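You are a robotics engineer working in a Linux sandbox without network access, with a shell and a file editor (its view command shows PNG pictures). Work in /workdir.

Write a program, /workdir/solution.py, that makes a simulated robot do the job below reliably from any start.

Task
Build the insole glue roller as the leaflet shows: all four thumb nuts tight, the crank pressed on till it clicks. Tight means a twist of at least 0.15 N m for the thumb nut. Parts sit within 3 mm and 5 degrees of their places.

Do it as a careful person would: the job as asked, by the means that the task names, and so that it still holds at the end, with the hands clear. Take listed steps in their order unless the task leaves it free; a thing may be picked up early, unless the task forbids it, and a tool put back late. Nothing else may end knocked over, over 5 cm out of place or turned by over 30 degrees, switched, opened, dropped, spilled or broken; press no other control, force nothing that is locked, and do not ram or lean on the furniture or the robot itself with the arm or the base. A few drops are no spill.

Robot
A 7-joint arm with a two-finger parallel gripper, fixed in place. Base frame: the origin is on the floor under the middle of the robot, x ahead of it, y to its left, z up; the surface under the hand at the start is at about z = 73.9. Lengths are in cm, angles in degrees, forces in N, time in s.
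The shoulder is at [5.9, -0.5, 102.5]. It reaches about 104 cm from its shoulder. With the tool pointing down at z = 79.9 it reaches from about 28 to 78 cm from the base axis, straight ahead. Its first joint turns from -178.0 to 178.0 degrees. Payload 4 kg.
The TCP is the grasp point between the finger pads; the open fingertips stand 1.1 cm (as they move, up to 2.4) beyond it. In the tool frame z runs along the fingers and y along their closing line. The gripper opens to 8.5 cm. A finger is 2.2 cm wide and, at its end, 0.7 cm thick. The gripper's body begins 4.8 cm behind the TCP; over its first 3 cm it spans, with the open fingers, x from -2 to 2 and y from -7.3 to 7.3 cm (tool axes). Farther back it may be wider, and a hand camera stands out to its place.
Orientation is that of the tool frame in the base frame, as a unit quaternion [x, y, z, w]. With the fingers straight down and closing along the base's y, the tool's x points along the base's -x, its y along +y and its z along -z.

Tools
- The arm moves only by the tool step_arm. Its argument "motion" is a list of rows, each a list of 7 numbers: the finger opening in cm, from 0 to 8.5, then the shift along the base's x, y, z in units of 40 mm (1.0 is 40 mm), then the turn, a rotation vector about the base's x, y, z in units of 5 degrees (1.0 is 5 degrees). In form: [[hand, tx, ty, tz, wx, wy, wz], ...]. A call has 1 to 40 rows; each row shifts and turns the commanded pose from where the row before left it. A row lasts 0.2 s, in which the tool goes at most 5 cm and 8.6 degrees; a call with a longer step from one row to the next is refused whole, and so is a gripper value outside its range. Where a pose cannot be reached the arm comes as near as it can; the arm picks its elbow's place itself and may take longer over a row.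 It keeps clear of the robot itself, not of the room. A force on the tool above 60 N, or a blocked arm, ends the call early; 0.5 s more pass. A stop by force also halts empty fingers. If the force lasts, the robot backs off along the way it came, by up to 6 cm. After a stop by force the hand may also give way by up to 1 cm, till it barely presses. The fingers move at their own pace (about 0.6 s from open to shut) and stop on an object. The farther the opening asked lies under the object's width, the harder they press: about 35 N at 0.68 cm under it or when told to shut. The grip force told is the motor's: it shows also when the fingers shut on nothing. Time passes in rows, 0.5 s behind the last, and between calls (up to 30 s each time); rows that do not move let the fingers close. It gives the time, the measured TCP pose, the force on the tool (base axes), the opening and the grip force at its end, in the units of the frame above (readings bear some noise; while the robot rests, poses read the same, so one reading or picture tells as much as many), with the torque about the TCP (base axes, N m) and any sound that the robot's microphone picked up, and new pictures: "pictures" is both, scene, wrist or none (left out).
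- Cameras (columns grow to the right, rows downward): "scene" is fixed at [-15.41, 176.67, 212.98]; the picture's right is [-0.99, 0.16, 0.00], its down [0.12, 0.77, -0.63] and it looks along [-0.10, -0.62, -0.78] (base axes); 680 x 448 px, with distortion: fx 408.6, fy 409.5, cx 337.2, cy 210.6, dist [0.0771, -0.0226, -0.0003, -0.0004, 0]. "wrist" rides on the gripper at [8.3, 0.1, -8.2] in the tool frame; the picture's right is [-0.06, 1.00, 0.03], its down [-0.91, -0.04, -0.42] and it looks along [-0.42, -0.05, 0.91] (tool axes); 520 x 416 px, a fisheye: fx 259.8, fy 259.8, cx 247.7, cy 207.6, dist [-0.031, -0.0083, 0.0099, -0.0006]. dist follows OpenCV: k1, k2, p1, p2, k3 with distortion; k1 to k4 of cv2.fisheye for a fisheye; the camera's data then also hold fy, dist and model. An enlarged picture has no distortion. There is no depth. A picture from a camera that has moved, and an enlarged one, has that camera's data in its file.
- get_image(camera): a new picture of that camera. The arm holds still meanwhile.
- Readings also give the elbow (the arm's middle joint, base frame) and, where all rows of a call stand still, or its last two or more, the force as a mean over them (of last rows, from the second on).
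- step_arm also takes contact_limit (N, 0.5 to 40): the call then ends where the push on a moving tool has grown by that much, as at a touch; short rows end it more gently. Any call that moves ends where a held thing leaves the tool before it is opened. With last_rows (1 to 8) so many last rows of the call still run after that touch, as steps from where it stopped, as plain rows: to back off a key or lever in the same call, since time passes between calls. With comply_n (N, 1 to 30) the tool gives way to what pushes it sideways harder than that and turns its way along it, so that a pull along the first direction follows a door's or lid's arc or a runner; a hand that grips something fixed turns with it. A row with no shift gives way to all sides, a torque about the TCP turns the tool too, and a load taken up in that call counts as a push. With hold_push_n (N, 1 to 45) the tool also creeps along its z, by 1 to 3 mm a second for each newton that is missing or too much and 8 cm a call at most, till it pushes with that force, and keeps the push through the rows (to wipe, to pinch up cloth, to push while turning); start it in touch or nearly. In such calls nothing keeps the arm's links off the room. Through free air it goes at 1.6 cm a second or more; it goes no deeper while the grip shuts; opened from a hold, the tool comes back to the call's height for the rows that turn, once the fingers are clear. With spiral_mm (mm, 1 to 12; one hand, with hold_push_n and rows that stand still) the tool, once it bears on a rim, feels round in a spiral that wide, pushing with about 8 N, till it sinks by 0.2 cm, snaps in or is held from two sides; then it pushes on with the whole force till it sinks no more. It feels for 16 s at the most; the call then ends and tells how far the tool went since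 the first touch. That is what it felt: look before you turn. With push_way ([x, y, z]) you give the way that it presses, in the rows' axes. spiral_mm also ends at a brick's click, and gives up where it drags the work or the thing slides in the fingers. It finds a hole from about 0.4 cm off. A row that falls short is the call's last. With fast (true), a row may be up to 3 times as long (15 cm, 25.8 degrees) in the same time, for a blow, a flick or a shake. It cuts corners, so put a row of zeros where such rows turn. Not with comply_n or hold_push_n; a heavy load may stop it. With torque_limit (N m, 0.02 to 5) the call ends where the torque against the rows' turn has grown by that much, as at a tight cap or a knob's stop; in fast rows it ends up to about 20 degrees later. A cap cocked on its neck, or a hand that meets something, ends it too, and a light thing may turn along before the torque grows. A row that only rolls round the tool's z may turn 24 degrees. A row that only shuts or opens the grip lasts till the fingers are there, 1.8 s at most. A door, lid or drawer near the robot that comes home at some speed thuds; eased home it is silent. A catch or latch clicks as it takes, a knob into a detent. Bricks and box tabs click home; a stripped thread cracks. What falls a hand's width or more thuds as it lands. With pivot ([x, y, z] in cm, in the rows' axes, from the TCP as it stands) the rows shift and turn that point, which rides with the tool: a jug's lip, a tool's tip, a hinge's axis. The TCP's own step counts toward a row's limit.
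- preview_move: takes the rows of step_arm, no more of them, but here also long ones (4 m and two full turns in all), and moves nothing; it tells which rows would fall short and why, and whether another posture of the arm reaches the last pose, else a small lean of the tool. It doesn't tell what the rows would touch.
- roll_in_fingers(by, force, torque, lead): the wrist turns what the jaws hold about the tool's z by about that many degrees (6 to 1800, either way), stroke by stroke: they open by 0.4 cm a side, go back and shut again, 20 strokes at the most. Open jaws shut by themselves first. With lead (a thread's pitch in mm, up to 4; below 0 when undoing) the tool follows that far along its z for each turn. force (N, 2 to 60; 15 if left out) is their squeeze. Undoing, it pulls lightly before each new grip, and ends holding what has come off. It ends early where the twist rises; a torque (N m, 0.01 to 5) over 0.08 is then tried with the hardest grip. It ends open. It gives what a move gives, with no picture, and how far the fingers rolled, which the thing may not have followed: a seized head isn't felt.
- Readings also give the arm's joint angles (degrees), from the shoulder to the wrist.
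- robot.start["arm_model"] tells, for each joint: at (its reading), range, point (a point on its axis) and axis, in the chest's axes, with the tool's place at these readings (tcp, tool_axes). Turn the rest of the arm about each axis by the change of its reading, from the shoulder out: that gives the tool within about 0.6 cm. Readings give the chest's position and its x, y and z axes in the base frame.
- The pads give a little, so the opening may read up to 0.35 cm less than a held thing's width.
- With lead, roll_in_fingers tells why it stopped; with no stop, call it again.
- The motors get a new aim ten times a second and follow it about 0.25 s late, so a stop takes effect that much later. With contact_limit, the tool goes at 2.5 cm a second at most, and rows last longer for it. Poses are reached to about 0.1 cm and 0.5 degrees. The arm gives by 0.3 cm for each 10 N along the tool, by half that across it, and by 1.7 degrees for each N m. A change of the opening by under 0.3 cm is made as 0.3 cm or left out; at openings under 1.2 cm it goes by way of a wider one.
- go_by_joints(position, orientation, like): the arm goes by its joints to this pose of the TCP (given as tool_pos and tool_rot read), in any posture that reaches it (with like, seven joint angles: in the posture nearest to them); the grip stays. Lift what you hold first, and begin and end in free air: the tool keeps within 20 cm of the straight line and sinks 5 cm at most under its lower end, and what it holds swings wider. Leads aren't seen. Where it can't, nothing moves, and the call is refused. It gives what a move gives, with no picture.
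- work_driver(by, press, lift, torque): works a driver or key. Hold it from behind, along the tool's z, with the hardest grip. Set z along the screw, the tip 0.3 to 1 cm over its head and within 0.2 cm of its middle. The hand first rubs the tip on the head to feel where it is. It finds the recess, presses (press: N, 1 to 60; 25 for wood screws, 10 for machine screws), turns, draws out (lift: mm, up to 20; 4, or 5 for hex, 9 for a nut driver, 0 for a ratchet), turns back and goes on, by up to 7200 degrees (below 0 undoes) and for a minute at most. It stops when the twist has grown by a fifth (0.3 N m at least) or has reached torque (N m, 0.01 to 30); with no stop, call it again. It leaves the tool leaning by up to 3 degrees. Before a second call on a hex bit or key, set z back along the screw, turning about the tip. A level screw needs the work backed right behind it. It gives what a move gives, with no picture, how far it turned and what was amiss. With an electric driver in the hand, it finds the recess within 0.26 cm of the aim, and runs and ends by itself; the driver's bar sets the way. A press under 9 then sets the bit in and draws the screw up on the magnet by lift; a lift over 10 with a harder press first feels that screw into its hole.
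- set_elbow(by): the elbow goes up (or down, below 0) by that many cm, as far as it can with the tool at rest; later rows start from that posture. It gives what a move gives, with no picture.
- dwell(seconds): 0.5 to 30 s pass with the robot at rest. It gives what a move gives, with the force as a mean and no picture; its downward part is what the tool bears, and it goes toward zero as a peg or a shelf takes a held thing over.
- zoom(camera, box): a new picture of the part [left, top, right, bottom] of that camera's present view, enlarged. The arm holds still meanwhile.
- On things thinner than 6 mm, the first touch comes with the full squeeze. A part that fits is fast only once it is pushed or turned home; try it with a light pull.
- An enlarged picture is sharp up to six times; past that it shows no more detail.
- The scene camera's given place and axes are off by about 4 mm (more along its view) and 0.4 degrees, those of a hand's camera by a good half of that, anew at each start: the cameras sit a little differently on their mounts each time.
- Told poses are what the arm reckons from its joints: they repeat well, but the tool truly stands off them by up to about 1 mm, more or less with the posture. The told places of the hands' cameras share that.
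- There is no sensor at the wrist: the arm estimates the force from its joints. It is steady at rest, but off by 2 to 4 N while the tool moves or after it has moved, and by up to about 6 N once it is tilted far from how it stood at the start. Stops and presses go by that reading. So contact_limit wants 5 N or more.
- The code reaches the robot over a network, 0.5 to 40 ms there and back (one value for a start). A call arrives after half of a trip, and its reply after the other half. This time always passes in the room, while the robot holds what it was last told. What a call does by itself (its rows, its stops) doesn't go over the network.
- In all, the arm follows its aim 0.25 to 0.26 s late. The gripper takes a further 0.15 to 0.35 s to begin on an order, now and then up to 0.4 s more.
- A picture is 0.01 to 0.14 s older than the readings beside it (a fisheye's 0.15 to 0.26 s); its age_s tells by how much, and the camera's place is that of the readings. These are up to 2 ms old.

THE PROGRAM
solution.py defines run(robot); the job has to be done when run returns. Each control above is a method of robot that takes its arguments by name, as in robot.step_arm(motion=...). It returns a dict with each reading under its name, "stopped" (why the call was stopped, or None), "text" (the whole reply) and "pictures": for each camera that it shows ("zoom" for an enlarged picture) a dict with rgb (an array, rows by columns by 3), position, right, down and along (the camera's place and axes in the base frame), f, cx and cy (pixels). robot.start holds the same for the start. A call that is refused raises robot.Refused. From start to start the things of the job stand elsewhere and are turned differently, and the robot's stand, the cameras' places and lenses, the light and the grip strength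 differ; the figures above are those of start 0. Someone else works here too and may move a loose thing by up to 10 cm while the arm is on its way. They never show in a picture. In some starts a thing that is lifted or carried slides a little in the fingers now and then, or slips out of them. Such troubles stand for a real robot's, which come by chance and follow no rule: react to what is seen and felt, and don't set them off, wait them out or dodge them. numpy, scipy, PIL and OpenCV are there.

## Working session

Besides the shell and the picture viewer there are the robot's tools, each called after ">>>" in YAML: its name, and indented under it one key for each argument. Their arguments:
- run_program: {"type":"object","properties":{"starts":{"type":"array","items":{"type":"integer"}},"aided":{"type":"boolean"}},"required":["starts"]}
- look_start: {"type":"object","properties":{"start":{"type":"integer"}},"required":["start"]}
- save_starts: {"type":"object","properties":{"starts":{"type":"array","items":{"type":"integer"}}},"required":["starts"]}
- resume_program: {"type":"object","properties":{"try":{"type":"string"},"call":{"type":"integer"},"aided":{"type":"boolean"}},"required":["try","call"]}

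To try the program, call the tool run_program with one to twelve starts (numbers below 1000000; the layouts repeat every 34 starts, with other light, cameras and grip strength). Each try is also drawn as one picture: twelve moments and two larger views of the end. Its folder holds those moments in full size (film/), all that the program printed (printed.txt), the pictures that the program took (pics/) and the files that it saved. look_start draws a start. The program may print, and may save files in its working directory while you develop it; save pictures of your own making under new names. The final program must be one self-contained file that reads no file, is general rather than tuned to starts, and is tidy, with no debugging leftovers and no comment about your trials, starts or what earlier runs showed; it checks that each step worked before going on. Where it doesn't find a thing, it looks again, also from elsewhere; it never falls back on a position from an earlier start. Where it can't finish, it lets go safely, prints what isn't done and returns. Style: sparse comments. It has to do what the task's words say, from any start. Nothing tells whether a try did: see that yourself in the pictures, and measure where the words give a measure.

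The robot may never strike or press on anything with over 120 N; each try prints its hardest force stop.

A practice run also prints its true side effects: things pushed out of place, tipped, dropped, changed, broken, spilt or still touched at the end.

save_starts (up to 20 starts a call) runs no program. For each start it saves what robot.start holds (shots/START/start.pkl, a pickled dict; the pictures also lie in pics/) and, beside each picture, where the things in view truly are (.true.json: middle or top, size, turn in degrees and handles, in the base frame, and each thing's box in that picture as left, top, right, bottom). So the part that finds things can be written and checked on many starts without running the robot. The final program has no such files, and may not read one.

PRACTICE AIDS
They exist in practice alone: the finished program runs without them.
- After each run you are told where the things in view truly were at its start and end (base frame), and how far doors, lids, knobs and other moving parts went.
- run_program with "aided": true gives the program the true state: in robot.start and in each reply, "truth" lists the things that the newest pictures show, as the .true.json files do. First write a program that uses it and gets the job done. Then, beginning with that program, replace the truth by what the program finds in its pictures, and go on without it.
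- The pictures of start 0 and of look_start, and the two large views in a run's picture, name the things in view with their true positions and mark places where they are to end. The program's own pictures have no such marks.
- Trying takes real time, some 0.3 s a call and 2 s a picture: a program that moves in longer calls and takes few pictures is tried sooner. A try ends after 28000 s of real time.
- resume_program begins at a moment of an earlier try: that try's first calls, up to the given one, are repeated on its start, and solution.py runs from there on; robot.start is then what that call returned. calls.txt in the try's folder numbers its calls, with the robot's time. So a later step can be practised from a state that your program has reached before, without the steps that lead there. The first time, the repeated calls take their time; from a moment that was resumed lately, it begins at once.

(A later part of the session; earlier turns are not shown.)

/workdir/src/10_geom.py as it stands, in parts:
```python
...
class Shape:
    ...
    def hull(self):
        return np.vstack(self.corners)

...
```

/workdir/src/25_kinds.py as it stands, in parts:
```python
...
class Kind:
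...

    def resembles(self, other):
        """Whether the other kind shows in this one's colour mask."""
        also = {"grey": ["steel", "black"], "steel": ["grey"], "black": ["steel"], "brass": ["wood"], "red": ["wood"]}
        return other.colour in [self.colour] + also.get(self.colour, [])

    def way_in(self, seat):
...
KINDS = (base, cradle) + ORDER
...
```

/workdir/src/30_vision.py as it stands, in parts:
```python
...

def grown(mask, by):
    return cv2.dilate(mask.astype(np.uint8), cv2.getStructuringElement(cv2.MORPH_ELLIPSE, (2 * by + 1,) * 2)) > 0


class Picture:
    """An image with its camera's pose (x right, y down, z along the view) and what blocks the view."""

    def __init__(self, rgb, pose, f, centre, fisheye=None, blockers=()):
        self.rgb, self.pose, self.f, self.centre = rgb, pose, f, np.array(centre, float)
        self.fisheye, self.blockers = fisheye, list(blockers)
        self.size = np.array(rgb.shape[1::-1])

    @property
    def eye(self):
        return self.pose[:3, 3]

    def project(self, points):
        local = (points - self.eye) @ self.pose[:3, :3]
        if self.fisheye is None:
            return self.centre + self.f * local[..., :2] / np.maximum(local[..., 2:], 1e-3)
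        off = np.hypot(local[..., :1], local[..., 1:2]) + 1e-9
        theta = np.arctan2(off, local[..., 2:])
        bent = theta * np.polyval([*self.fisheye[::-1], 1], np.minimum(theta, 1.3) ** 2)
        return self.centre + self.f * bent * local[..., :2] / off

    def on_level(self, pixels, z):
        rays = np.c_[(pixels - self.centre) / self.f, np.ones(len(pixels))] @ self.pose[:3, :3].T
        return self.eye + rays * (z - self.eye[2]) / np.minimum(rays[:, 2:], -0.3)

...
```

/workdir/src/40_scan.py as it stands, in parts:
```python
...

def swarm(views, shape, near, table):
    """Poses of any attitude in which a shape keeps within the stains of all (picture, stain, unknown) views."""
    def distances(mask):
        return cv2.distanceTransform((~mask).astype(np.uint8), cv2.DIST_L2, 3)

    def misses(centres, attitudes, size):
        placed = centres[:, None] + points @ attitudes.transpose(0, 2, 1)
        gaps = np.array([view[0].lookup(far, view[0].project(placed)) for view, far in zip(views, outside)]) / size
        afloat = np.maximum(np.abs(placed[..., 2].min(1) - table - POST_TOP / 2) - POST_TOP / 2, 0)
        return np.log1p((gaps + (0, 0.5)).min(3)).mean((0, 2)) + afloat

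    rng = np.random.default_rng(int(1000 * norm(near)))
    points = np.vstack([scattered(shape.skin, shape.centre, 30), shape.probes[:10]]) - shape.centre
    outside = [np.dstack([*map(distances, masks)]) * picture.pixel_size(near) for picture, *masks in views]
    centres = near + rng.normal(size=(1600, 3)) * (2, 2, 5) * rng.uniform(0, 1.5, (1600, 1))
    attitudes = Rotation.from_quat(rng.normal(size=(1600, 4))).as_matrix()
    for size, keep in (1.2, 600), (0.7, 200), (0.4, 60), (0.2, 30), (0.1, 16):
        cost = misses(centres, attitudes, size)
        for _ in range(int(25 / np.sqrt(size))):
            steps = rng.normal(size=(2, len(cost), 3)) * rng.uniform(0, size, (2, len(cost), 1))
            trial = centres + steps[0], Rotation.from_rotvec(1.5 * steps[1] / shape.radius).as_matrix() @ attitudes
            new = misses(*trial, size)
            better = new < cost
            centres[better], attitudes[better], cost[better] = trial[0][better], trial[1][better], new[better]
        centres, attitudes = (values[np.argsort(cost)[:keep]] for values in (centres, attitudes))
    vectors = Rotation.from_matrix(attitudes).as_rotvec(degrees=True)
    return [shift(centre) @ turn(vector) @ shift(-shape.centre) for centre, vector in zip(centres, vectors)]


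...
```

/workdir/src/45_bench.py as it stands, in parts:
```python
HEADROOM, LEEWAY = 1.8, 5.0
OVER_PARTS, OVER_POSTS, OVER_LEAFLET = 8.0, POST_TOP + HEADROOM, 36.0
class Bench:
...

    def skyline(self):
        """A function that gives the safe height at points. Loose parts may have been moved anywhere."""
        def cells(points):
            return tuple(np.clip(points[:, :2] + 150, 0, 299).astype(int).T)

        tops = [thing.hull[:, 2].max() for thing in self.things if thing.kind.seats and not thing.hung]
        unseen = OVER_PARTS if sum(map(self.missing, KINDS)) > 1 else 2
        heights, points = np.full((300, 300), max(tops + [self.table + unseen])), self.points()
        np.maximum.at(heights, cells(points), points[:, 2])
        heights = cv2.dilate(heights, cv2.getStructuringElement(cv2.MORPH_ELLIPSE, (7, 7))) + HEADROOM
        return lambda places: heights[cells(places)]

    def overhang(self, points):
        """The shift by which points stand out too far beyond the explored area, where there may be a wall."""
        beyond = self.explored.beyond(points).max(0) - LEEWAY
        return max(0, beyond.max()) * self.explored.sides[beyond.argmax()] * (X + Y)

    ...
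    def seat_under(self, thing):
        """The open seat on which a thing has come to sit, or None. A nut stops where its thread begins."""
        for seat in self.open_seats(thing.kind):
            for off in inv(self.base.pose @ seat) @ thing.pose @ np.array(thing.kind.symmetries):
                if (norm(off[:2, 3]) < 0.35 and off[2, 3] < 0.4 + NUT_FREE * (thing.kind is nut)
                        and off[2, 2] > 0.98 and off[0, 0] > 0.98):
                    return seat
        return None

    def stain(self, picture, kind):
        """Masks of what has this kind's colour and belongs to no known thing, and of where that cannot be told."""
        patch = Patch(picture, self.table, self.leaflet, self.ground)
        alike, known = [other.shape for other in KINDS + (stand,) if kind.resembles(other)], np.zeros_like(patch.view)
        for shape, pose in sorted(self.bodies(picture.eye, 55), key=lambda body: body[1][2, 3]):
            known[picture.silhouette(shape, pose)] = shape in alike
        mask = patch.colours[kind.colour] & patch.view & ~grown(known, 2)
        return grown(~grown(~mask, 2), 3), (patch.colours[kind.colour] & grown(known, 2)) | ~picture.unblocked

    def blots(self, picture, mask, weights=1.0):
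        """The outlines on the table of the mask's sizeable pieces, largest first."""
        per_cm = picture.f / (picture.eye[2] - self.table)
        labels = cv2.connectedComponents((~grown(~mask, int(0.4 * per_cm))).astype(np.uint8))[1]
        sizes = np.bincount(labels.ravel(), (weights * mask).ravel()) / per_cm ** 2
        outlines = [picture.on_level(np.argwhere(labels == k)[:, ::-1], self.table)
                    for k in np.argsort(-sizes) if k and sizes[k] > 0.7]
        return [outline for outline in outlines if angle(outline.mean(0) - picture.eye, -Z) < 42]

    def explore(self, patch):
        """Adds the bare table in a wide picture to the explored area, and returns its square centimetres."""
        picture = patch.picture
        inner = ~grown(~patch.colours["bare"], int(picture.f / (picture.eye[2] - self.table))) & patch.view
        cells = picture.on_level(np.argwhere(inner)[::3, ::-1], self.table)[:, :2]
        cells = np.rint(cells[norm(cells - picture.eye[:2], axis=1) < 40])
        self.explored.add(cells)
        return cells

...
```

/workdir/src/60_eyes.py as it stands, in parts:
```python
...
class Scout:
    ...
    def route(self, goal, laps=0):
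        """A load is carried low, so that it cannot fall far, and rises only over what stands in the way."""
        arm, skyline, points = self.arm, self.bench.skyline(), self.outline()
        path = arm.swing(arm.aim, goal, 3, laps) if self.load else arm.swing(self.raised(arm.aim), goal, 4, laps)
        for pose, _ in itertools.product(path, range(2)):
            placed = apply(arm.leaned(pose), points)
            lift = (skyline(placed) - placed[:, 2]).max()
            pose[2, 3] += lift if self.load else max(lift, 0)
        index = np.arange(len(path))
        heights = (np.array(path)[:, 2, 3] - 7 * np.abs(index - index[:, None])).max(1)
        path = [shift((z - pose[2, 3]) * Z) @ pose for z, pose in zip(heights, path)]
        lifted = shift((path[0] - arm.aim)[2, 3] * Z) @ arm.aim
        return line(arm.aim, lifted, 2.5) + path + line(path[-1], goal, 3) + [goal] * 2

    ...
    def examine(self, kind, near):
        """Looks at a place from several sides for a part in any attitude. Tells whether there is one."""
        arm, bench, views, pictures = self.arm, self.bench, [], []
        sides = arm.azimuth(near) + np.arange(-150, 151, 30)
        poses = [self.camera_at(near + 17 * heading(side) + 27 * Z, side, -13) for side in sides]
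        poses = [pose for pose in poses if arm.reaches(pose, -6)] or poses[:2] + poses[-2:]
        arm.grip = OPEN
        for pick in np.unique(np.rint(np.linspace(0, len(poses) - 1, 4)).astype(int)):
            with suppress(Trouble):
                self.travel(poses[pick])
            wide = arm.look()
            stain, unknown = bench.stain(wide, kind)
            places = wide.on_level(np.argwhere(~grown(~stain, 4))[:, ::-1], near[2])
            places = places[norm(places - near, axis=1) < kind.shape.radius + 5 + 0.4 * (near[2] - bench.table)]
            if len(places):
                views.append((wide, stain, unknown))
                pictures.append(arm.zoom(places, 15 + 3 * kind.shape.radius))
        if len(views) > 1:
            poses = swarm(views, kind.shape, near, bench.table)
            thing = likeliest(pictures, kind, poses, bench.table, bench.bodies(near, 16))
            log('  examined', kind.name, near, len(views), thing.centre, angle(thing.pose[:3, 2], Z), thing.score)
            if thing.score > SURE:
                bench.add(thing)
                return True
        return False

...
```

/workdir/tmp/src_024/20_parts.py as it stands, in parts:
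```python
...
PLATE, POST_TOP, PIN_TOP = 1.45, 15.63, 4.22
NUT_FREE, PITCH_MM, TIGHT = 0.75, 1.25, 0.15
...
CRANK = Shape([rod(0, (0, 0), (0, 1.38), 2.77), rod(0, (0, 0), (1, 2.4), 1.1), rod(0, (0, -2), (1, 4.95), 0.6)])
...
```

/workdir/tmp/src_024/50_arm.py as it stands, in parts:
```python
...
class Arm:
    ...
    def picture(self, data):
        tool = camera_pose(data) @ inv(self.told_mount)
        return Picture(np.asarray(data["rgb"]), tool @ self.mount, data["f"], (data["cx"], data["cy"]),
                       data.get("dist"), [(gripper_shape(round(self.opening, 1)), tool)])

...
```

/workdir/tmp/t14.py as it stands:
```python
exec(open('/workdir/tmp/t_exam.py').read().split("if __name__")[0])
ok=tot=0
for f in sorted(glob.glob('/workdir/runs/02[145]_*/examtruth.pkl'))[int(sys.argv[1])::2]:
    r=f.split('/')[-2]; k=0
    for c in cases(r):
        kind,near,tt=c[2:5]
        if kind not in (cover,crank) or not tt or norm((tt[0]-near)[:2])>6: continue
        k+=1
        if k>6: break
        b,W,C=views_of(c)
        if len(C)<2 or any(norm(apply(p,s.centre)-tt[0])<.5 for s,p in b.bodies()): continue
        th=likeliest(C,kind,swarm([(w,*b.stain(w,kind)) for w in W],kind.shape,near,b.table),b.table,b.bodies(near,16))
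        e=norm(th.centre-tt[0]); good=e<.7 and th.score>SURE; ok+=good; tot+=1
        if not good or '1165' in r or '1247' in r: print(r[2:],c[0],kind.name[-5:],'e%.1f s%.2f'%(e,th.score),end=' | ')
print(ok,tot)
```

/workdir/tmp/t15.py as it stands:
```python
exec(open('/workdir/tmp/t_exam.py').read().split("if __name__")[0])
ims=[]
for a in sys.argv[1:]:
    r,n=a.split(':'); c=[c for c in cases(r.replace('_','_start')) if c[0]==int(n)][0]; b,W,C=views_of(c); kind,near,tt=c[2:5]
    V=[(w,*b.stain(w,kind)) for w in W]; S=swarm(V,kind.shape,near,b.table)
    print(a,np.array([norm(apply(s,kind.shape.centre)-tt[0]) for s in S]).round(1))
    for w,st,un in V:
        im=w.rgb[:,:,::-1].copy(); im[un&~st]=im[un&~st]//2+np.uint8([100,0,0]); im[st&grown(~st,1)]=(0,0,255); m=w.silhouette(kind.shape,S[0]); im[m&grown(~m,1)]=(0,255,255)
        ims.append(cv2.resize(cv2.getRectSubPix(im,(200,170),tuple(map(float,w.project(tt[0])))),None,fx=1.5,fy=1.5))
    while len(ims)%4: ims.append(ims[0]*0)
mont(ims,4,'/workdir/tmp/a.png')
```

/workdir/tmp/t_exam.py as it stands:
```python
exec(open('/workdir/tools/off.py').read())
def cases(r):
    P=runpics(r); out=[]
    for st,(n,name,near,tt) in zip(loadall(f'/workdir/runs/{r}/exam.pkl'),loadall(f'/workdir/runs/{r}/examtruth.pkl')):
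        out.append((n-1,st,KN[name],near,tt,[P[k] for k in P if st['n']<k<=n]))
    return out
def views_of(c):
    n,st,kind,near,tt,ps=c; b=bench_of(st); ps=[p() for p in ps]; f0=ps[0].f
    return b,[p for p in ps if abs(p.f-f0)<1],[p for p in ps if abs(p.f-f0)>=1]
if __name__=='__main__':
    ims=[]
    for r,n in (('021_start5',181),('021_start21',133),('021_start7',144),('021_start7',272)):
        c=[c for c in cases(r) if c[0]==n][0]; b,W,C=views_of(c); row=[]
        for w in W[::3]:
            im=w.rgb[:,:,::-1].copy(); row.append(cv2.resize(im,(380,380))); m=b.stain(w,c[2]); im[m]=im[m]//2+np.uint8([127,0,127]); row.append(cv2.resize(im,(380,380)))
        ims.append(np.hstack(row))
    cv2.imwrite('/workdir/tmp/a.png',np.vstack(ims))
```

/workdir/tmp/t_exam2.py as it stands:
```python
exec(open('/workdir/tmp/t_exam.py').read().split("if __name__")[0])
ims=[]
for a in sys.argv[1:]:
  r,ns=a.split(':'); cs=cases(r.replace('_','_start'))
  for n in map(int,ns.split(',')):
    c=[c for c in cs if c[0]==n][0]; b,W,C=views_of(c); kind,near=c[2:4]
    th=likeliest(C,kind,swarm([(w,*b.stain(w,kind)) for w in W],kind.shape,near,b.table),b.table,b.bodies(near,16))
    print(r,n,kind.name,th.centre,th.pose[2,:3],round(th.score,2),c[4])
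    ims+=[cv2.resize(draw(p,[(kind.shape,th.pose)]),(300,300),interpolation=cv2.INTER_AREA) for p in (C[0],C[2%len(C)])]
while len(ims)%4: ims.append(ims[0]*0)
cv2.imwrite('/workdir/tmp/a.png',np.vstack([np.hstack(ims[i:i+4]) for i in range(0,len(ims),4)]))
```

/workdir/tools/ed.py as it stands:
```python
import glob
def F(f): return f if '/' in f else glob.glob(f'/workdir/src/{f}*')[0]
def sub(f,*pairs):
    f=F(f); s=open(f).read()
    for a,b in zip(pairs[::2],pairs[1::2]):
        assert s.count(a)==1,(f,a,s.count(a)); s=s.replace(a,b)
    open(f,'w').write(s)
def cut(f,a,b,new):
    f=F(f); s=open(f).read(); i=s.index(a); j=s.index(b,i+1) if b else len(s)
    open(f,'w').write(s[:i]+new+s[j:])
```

View /workdir/tmp/a.png

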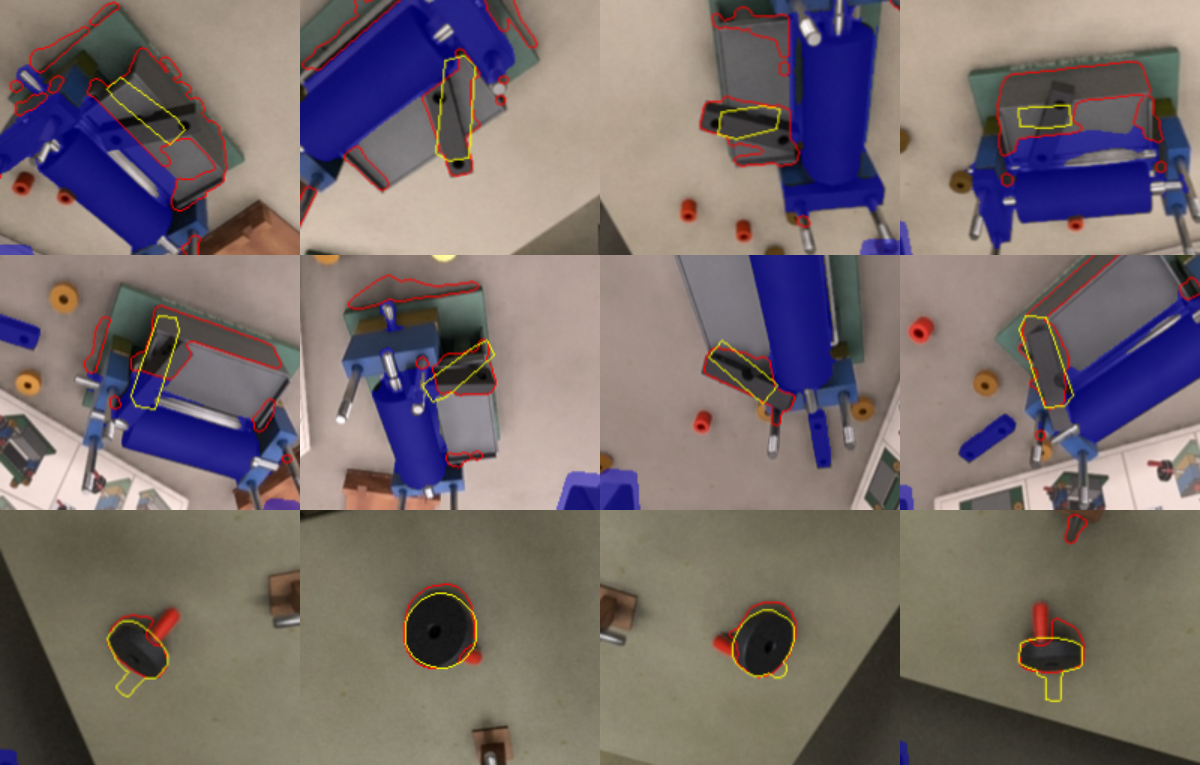

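```bash
cd /workdir && PYTHONPATH=tools python - <<'E'
from ed import *
sub('25','''    def resembles(self, other):
        """Whether the other kind shows in this one's colour mask."""
        also = {"grey": ["steel", "black"], "steel": ["grey"], "black": ["steel"], "brass": ["wood"], "red": ["wood"]}
        return other.colour in [self.colour] + also.get(self.colour, [])
''','''    @property
    def colours(self):
        return [self.colour] + ["red"] * (self.shape is CRANK)

    def resembles(self, other):
        """Whether the other kind shows in this one's colour masks."""
        also = {"grey": ["steel", "black"], "steel": ["grey"], "black": ["steel"], "brass": ["wood"], "red": ["wood"]}
        return any(other.colour in [colour] + also.get(colour, []) for colour in self.colours)
''')
cut('45','    def skyline','    def overhang','''    def relief(self, floor, grow, shrink=0):
        """A function that gives the height of what stands at points, with its outlines grown and then shrunk."""
        def cells(points):
            return tuple(np.clip(points[..., k] + 150, 0, 299).astype(int) for k in (0, 1))

        heights, points = np.full((300, 300), floor), self.points()
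        np.maximum.at(heights, cells(points), points[:, 2])
        heights = cv2.erode(cv2.dilate(heights, disc(grow)), disc(shrink))
        return lambda places: heights[cells(places)]

    def skyline(self):
        """The relief that the hand has to pass over. Loose parts may have been moved anywhere."""
        tops = [thing.hull[:, 2].max() for thing in self.things if thing.kind.seats and not thing.hung]
        unseen = OVER_PARTS if sum(map(self.missing, KINDS)) > 1 else 2
        return self.relief(max(tops + [self.table + unseen]), 3)

''')
sub('45','''        mask = patch.colours[kind.colour] & patch.view & ~grown(known, 2)
        return grown(~grown(~mask, 2), 3), (patch.colours[kind.colour] & grown(known, 2)) | ~picture.unblocked
''','''        coloured, known = np.any([patch.colours[colour] for colour in kind.colours], 0), grown(known, 2)
        return grown(shrunk(coloured & patch.view & ~known, 2), 3), (coloured & known) | ~picture.unblocked
''','''and off[2, 3] < 0.4 + NUT_FREE * (thing.kind is nut)
                        and off[2, 2] > 0.98 and off[0, 0] > 0.98):''','''and -0.4 < off[2, 3] < 0.4 + NUT_FREE * (thing.kind is nut)
                        and off[2, 2] > 0.98 and off[0, 0] > 0.98):''',
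'(~grown(~mask, int(0.4 * per_cm))).astype','shrunk(mask, int(0.4 * per_cm)).astype',
'~grown(~patch.colours["bare"], int','shrunk(patch.colours["bare"], int')
sub('30','''def grown(mask, by):
    return cv2.dilate(mask.astype(np.uint8), cv2.getStructuringElement(cv2.MORPH_ELLIPSE, (2 * by + 1,) * 2)) > 0
''','''def disc(radius):
    return cv2.getStructuringElement(cv2.MORPH_ELLIPSE, (2 * radius + 1,) * 2)


def grown(mask, by):
    return cv2.dilate(mask.astype(np.uint8), disc(by)) > 0


def shrunk(mask, by):
    return ~grown(~mask, by)
''')
sub('60','lift = (skyline(placed) - placed[:, 2]).max()','lift = (skyline(placed) + HEADROOM - placed[:, 2]).max()','~grown(~stain, 4)','shrunk(stain, 4)',
'swarm(views, kind.shape, near, bench.table)','swarm(views, kind.shape, near, bench.relief(bench.table, 1, 2))')
sub('40','def swarm(views, shape, near, table):','def swarm(views, shape, near, relief):',
'''        afloat = np.maximum(np.abs(placed[..., 2].min(1) - table - POST_TOP / 2) - POST_TOP / 2, 0)
        return np.log1p((gaps + (0, 0.5)).min(3)).mean((0, 2)) + afloat
''','''        above = placed[..., 2] - relief(placed)
        sunk, afloat = np.clip(-above / size, 0, 2).mean(1), np.maximum(above.min(1) - POST_TOP, 0)
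        return np.log1p((gaps + (0, 0.5)).min(3)).mean((0, 2)) + sunk + afloat
''')
for f in 'tmp/t14.py','tmp/t15.py','tmp/t_exam2.py': sub('/workdir/'+f,'kind.shape,near,b.table)','kind.shape,near,b.relief(b.table,1,2))')
E
export OMP_NUM_THREADS=1 OPENBLAS_NUM_THREADS=1; (python tmp/t14.py 0 & python tmp/t14.py 1 > tmp/o1.txt; wait; cat tmp/o1.txt)
```

```text
4_start654 672 crank e3.4 s0.55 | 14 15
5_start1165 393 cover e0.6 s0.57 | 5_start1165 430 cover e0.0 s0.94 | 5_start1165 461 cover e0.0 s0.93 | 5_start1165 476 cover e0.1 s0.95 | 5_start1165 596 cover e0.0 s0.94 | 5_start1247 492 cover e0.0 s0.94 | 5_start1247 626 cover e0.1 s0.95 | 5_start1247 642 cover e1.6 s0.00 | 5_start1247 677 cover e0.1 s0.94 | 5_start1247 784 cover e0.1 s0.95 | 31 32
```

```bash
cd /workdir && ls && wc -l src/*.py
```

```text
pics
runs
shots
solution.py
src
start0
tmp
tools
   243 src/10_geom.py
    77 src/20_parts.py
   156 src/25_kinds.py
   233 src/30_vision.py
   212 src/40_scan.py
   142 src/45_bench.py
   237 src/50_arm.py
   173 src/55_plan.py
   195 src/60_eyes.py
   128 src/70_build.py
   201 src/80_main.py
  1997 total
```

```bash
cd /workdir && cat src/55_plan.py
```

```text
# ---------------------------------------------------------------- planning

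Stop = namedtuple("Stop", "cost tool target gap drop")
Plan = namedtuple("Plan", "cost grip pick place")
NOWHERE = Stop(np.inf, None, None, 0, 0)
AWKWARD = 8.5
RAKE = 1.3


def poised(tool):
    """Where the hand stands just before it slips its fingers over a part."""
    return shift(2 * unit(Z - tool[2, 1] * tool[:3, 1])) @ tool


class Planner:
    """Chooses grips with which the hand is in reach and clear both where it takes a part and where it leaves it."""

    def __init__(self, arm, bench):
        self.arm, self.bench, self.failed = arm, bench, []

    @contextmanager
    def trying(self, tool):
        """A pose that leads to trouble stays noted as failed."""
        self.failed.append(tool)
        yield
        self.failed.pop()

    def over_table(self, tool, opening):
        return apply(tool, hand_shape(round(min(opening, OPEN), 1)).hull)[:, 2].min() - self.bench.table

    def room(self, tool, opening, obstacles, draw=0 * X):
        """The hand's least clearance when it comes straight down, and then in against draw, to this pose."""
        hand = hand_shape(round(min(opening, OPEN), 1))
        if self.over_table(tool, opening) < 0.18 or self.bench.overhang(apply(tool, hand.hull)).any():
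            return -1.0
        tall = obstacles[obstacles[:, 2] > self.arm.wrist(tool)[2] - 8]
        forearm = spaced(self.arm.wrist(tool), self.arm.shoulder, 5)[:6]
        if len(tall) and norm(tall[:, None] - forearm, axis=2).min() < 7.5:
            return -1.0
        way = [self.arm.leaned(shift(draw + up * Z) @ poised(tool)) for up in range(0, 13 if draw.any() else 3, 2)]
        return clearance(obstacles, [(hand, pose) for pose in [tool, shift(draw) @ tool][:1 + draw.any()] + way], 1.5)

    def postures(self, kind, grip, targets):
        """The tool poses in reach, handiest first, for targets that are given with a pose and a way to come free."""
        found = []
        for target, pose, way in targets:
            for tool in pose @ np.array(kind.symmetries) @ grip.pose:
                if tool[2, 2] > -0.45 or abs(tool[2, 1]) > 0.8:
                    continue
                if self.arm.reaches(tool) and self.arm.reaches(shift(way) @ tool, 0.5):
                    twist = abs(self.arm.twist(tool))
                    cost = angle(tool[:3, 2], -Z) / 30 + twist / 400 + max(0, twist - 135) / 20
                    cost += abs(norm(self.arm.wrist(tool) - self.arm.shoulder) - 52) / 60
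                    cost += 2 * sum(norm((tool - other)[:3] * (1, 1, 1, 0.1)) < 0.6 for other in self.failed)
                    found.append((cost, tool, target))
        return sorted(found, key=lambda f: f[0])

    def pick(self, kind, grip, obstacles, least, limit):
        best, targets = NOWHERE, [(thing, thing.pose, thing.draw if thing.hung else 3 * Z) for thing in obstacles]
        for cost, tool, thing in self.postures(kind, grip, targets):
            for gap, extra in (0.6, 0), (0.3, 0.6):
                if cost + extra < min(best.cost, limit):
                    room = self.room(tool, grip.width + 2 * gap, obstacles[thing], thing.draw)
                    total = cost + extra + 2 * (1.5 - room) + 20 * max(0, 0.25 - room)
                    if room > least and total < best.cost:
                        best = Stop(total, tool, thing, gap, 0)
        return best

    def seat(self, kind, grip, obstacles, limit=np.inf, like=None):
        """Where the hand cannot go all the way, it lets the part slide the last bit."""
        best, draw = NOWHERE, kind.draw * self.bench.base.pose[:3, 0]
        targets = [(seat, self.bench.base.pose @ seat, draw if kind.draw else max(1.5, kind.way_in(seat) + 0.4) * Z)
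                   for seat in self.bench.open_seats(kind)]
        for cost, tool, seat in self.postures(kind, grip, targets):
            if like and (seat is not like.target or abs(tool[:3, 1] @ like.tool[:3, 1] - 1) > 0.02):
                continue
            for drop in (0, 0.3, 0.6, 0.9, 1.2) if kind.slides else (0,):
                if cost + 2 * drop < min(best.cost, limit):
                    room = self.room(shift(drop * Z) @ tool, grip.width + 0.5, obstacles, draw)
                    total = cost + 2 * drop + max(0, 1 - room)
                    if room > (-0.08 if like and drop >= like.drop else 0.08) and total < best.cost:
                        best = Stop(total, tool, seat, 0.25, drop)
        return best

    def free_spots(self, kind, near):
        """Roomy places on the bare table, within easy reach."""
        spots, around = self.bench.sure_ground(), kind.shape.radius + 3
        spots = spots[np.abs(norm((spots - self.arm.shoulder)[:, :2], axis=1) - 51) < 15]
        bare = cKDTree(self.bench.ground).query_ball_point(spots, around, return_length=True) / (np.pi * around ** 2)
        room = cKDTree(self.bench.points()[:, :2]).query(spots[:, :2])[0] - kind.shape.radius
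        merit = np.minimum(room, 7) + 12 * bare - norm(spots - near, axis=1) / 15
        chosen = []
        for k in np.argsort(-merit):
            if room[k] > 0.5 and len(chosen) < 3 and all(norm(spots[k] - other) > 10 for other in chosen):
                chosen.append(spots[k])
        return [(spot, self.bench.obstacles(spot)) for spot in chosen]

    def park(self, kind, grip, spots, rest, limit=np.inf):
        """Where the fingers stand out under the part, it is let go just above the table."""
        best = NOWHERE
        for rank, (spot, obstacles) in enumerate(spots):
            poses = [shift(spot) @ spin @ rest for spin in turns(Z, 1 if kind.round_in(rest) else 12)]
            for cost, tool, pose in self.postures(kind, grip, [(pose, pose, 3 * Z) for pose in poses])[:30]:
                drop = max(0, 0.2 - self.over_table(tool, grip.width))
                cost += 0.3 * rank + 6 * drop
                if drop < 0.75 and cost < min(best.cost, limit):
                    room = self.room(shift(drop * Z) @ tool, grip.width + 1, obstacles)
                    if room > 0.5 and cost + 1.5 - room < best.cost:
                        best = Stop(cost + 1.5 - room, tool, pose, 0.5, drop)
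        return best

    def transfer(self, things, least, place):
        """The best plan for one of the things; least is the room that the hand needs where it takes it."""
        kind, best = things[0].kind, Plan(np.inf, None, None, None)
        obstacles = {thing: self.bench.obstacles(thing.centre, thing) for thing in things}
        for grip in sorted(kind.grips, key=lambda g: g.cost):
            if grip.cost > best.cost - 0.5:
                break
            pick = self.pick(kind, grip, obstacles, least, best.cost - grip.cost)
            if pick is not NOWHERE and kind.fits_hand(grip):
                stop = place(kind, grip, limit=best.cost - grip.cost - pick.cost)
                if grip.cost + pick.cost + stop.cost < best.cost:
                    best = Plan(grip.cost + pick.cost + stop.cost, grip, pick, stop)
        return best if best.grip else None

    def to_seat(self, things):
        return self.transfer(things, 0.25, partial(self.seat, obstacles=self.bench.obstacles(self.bench.base.centre)))

    def next_move(self, things):
        """Onto a seat; where that is awkward, first to a place or a face on the table from which it is easier."""
        kind, best = things[0].kind, self.to_seat(things)
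        if best and best.cost < AWKWARD:
            return best
        least, limit = (0.25, best.cost - 3) if best else (-0.1, np.inf)
        spots = self.free_spots(kind, things[0].centre)
        for rest in kind.rests:
            plan = self.transfer(things, least, partial(self.park, spots=spots, rest=rest))
            then = plan and self.to_seat([Thing(kind, plan.place.target, self.bench.table)])
            if then and then.cost < limit:
                return plan
            best = best or plan
        return best

    def make_room(self, thing):
        """A plan that moves the nearest loose neighbour of a hemmed-in thing aside, or None."""
        points = apply(thing.pose, thing.kind.shape.skin)
        gaps = {other: clearance(points, other.bodies, 6) for other in self.bench.things
                if other is not thing and other.kind.seats and not other.kind.stored_at}
        for other in sorted((other for other in gaps if gaps[other] < 5), key=gaps.get):
            spots = self.free_spots(other.kind, other.centre)
            plan = self.transfer([other], -0.1, partial(self.park, spots=spots, rest=other.kind.rests[0]))
            if plan:
                return plan
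        return None

    def shove(self, thing):
        """Two poses between which the fingertips push a thing that cannot be gripped toward open table, or None."""
        bench, reach, found = self.bench, fingertip(RAKE), []
        others, everything = bench.obstacles(thing.centre, thing), bench.obstacles(thing.centre)
        inward = (self.arm.shoulder - thing.centre) * (X + Y)
        for course, yaw, tilt in itertools.product(range(0, 360, 15), range(0, 360, 90), (0, -25, 25)):
            way = heading(course)
            tip = thing.centre + way * (((thing.hull - thing.centre) @ way).min() - 2.2)
            tip[2] = max(thing.hull[:, 2].min(), bench.table)
            start = self.arm.leaned(hand_pose(tip + 1.5 * Z, course + yaw, tilt) @ shift(-reach * Z), reach)
            start = shift((tip[2] - bench.table + 0.4 - self.over_table(start, RAKE)) * Z) @ start
            rooms = (self.room(shift(along * way) @ start, RAKE, others if along else everything) for along in (0, 3, 6))
            if norm((bench.ground - thing.centre - 9 * way)[:, :2], axis=1).min() < 2 and all(r > 0.15 for r in rooms):
                free = clearance(others, [(thing.kind.shape, shift(5 * way) @ thing.pose)]) - abs(tilt) / 50
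                found.append((free + way @ unit(inward) * max(0, norm(inward) - 60) / 6, start, shift(6 * way) @ start))
        return max(found, key=lambda f: f[0])[1:] if found else None
```

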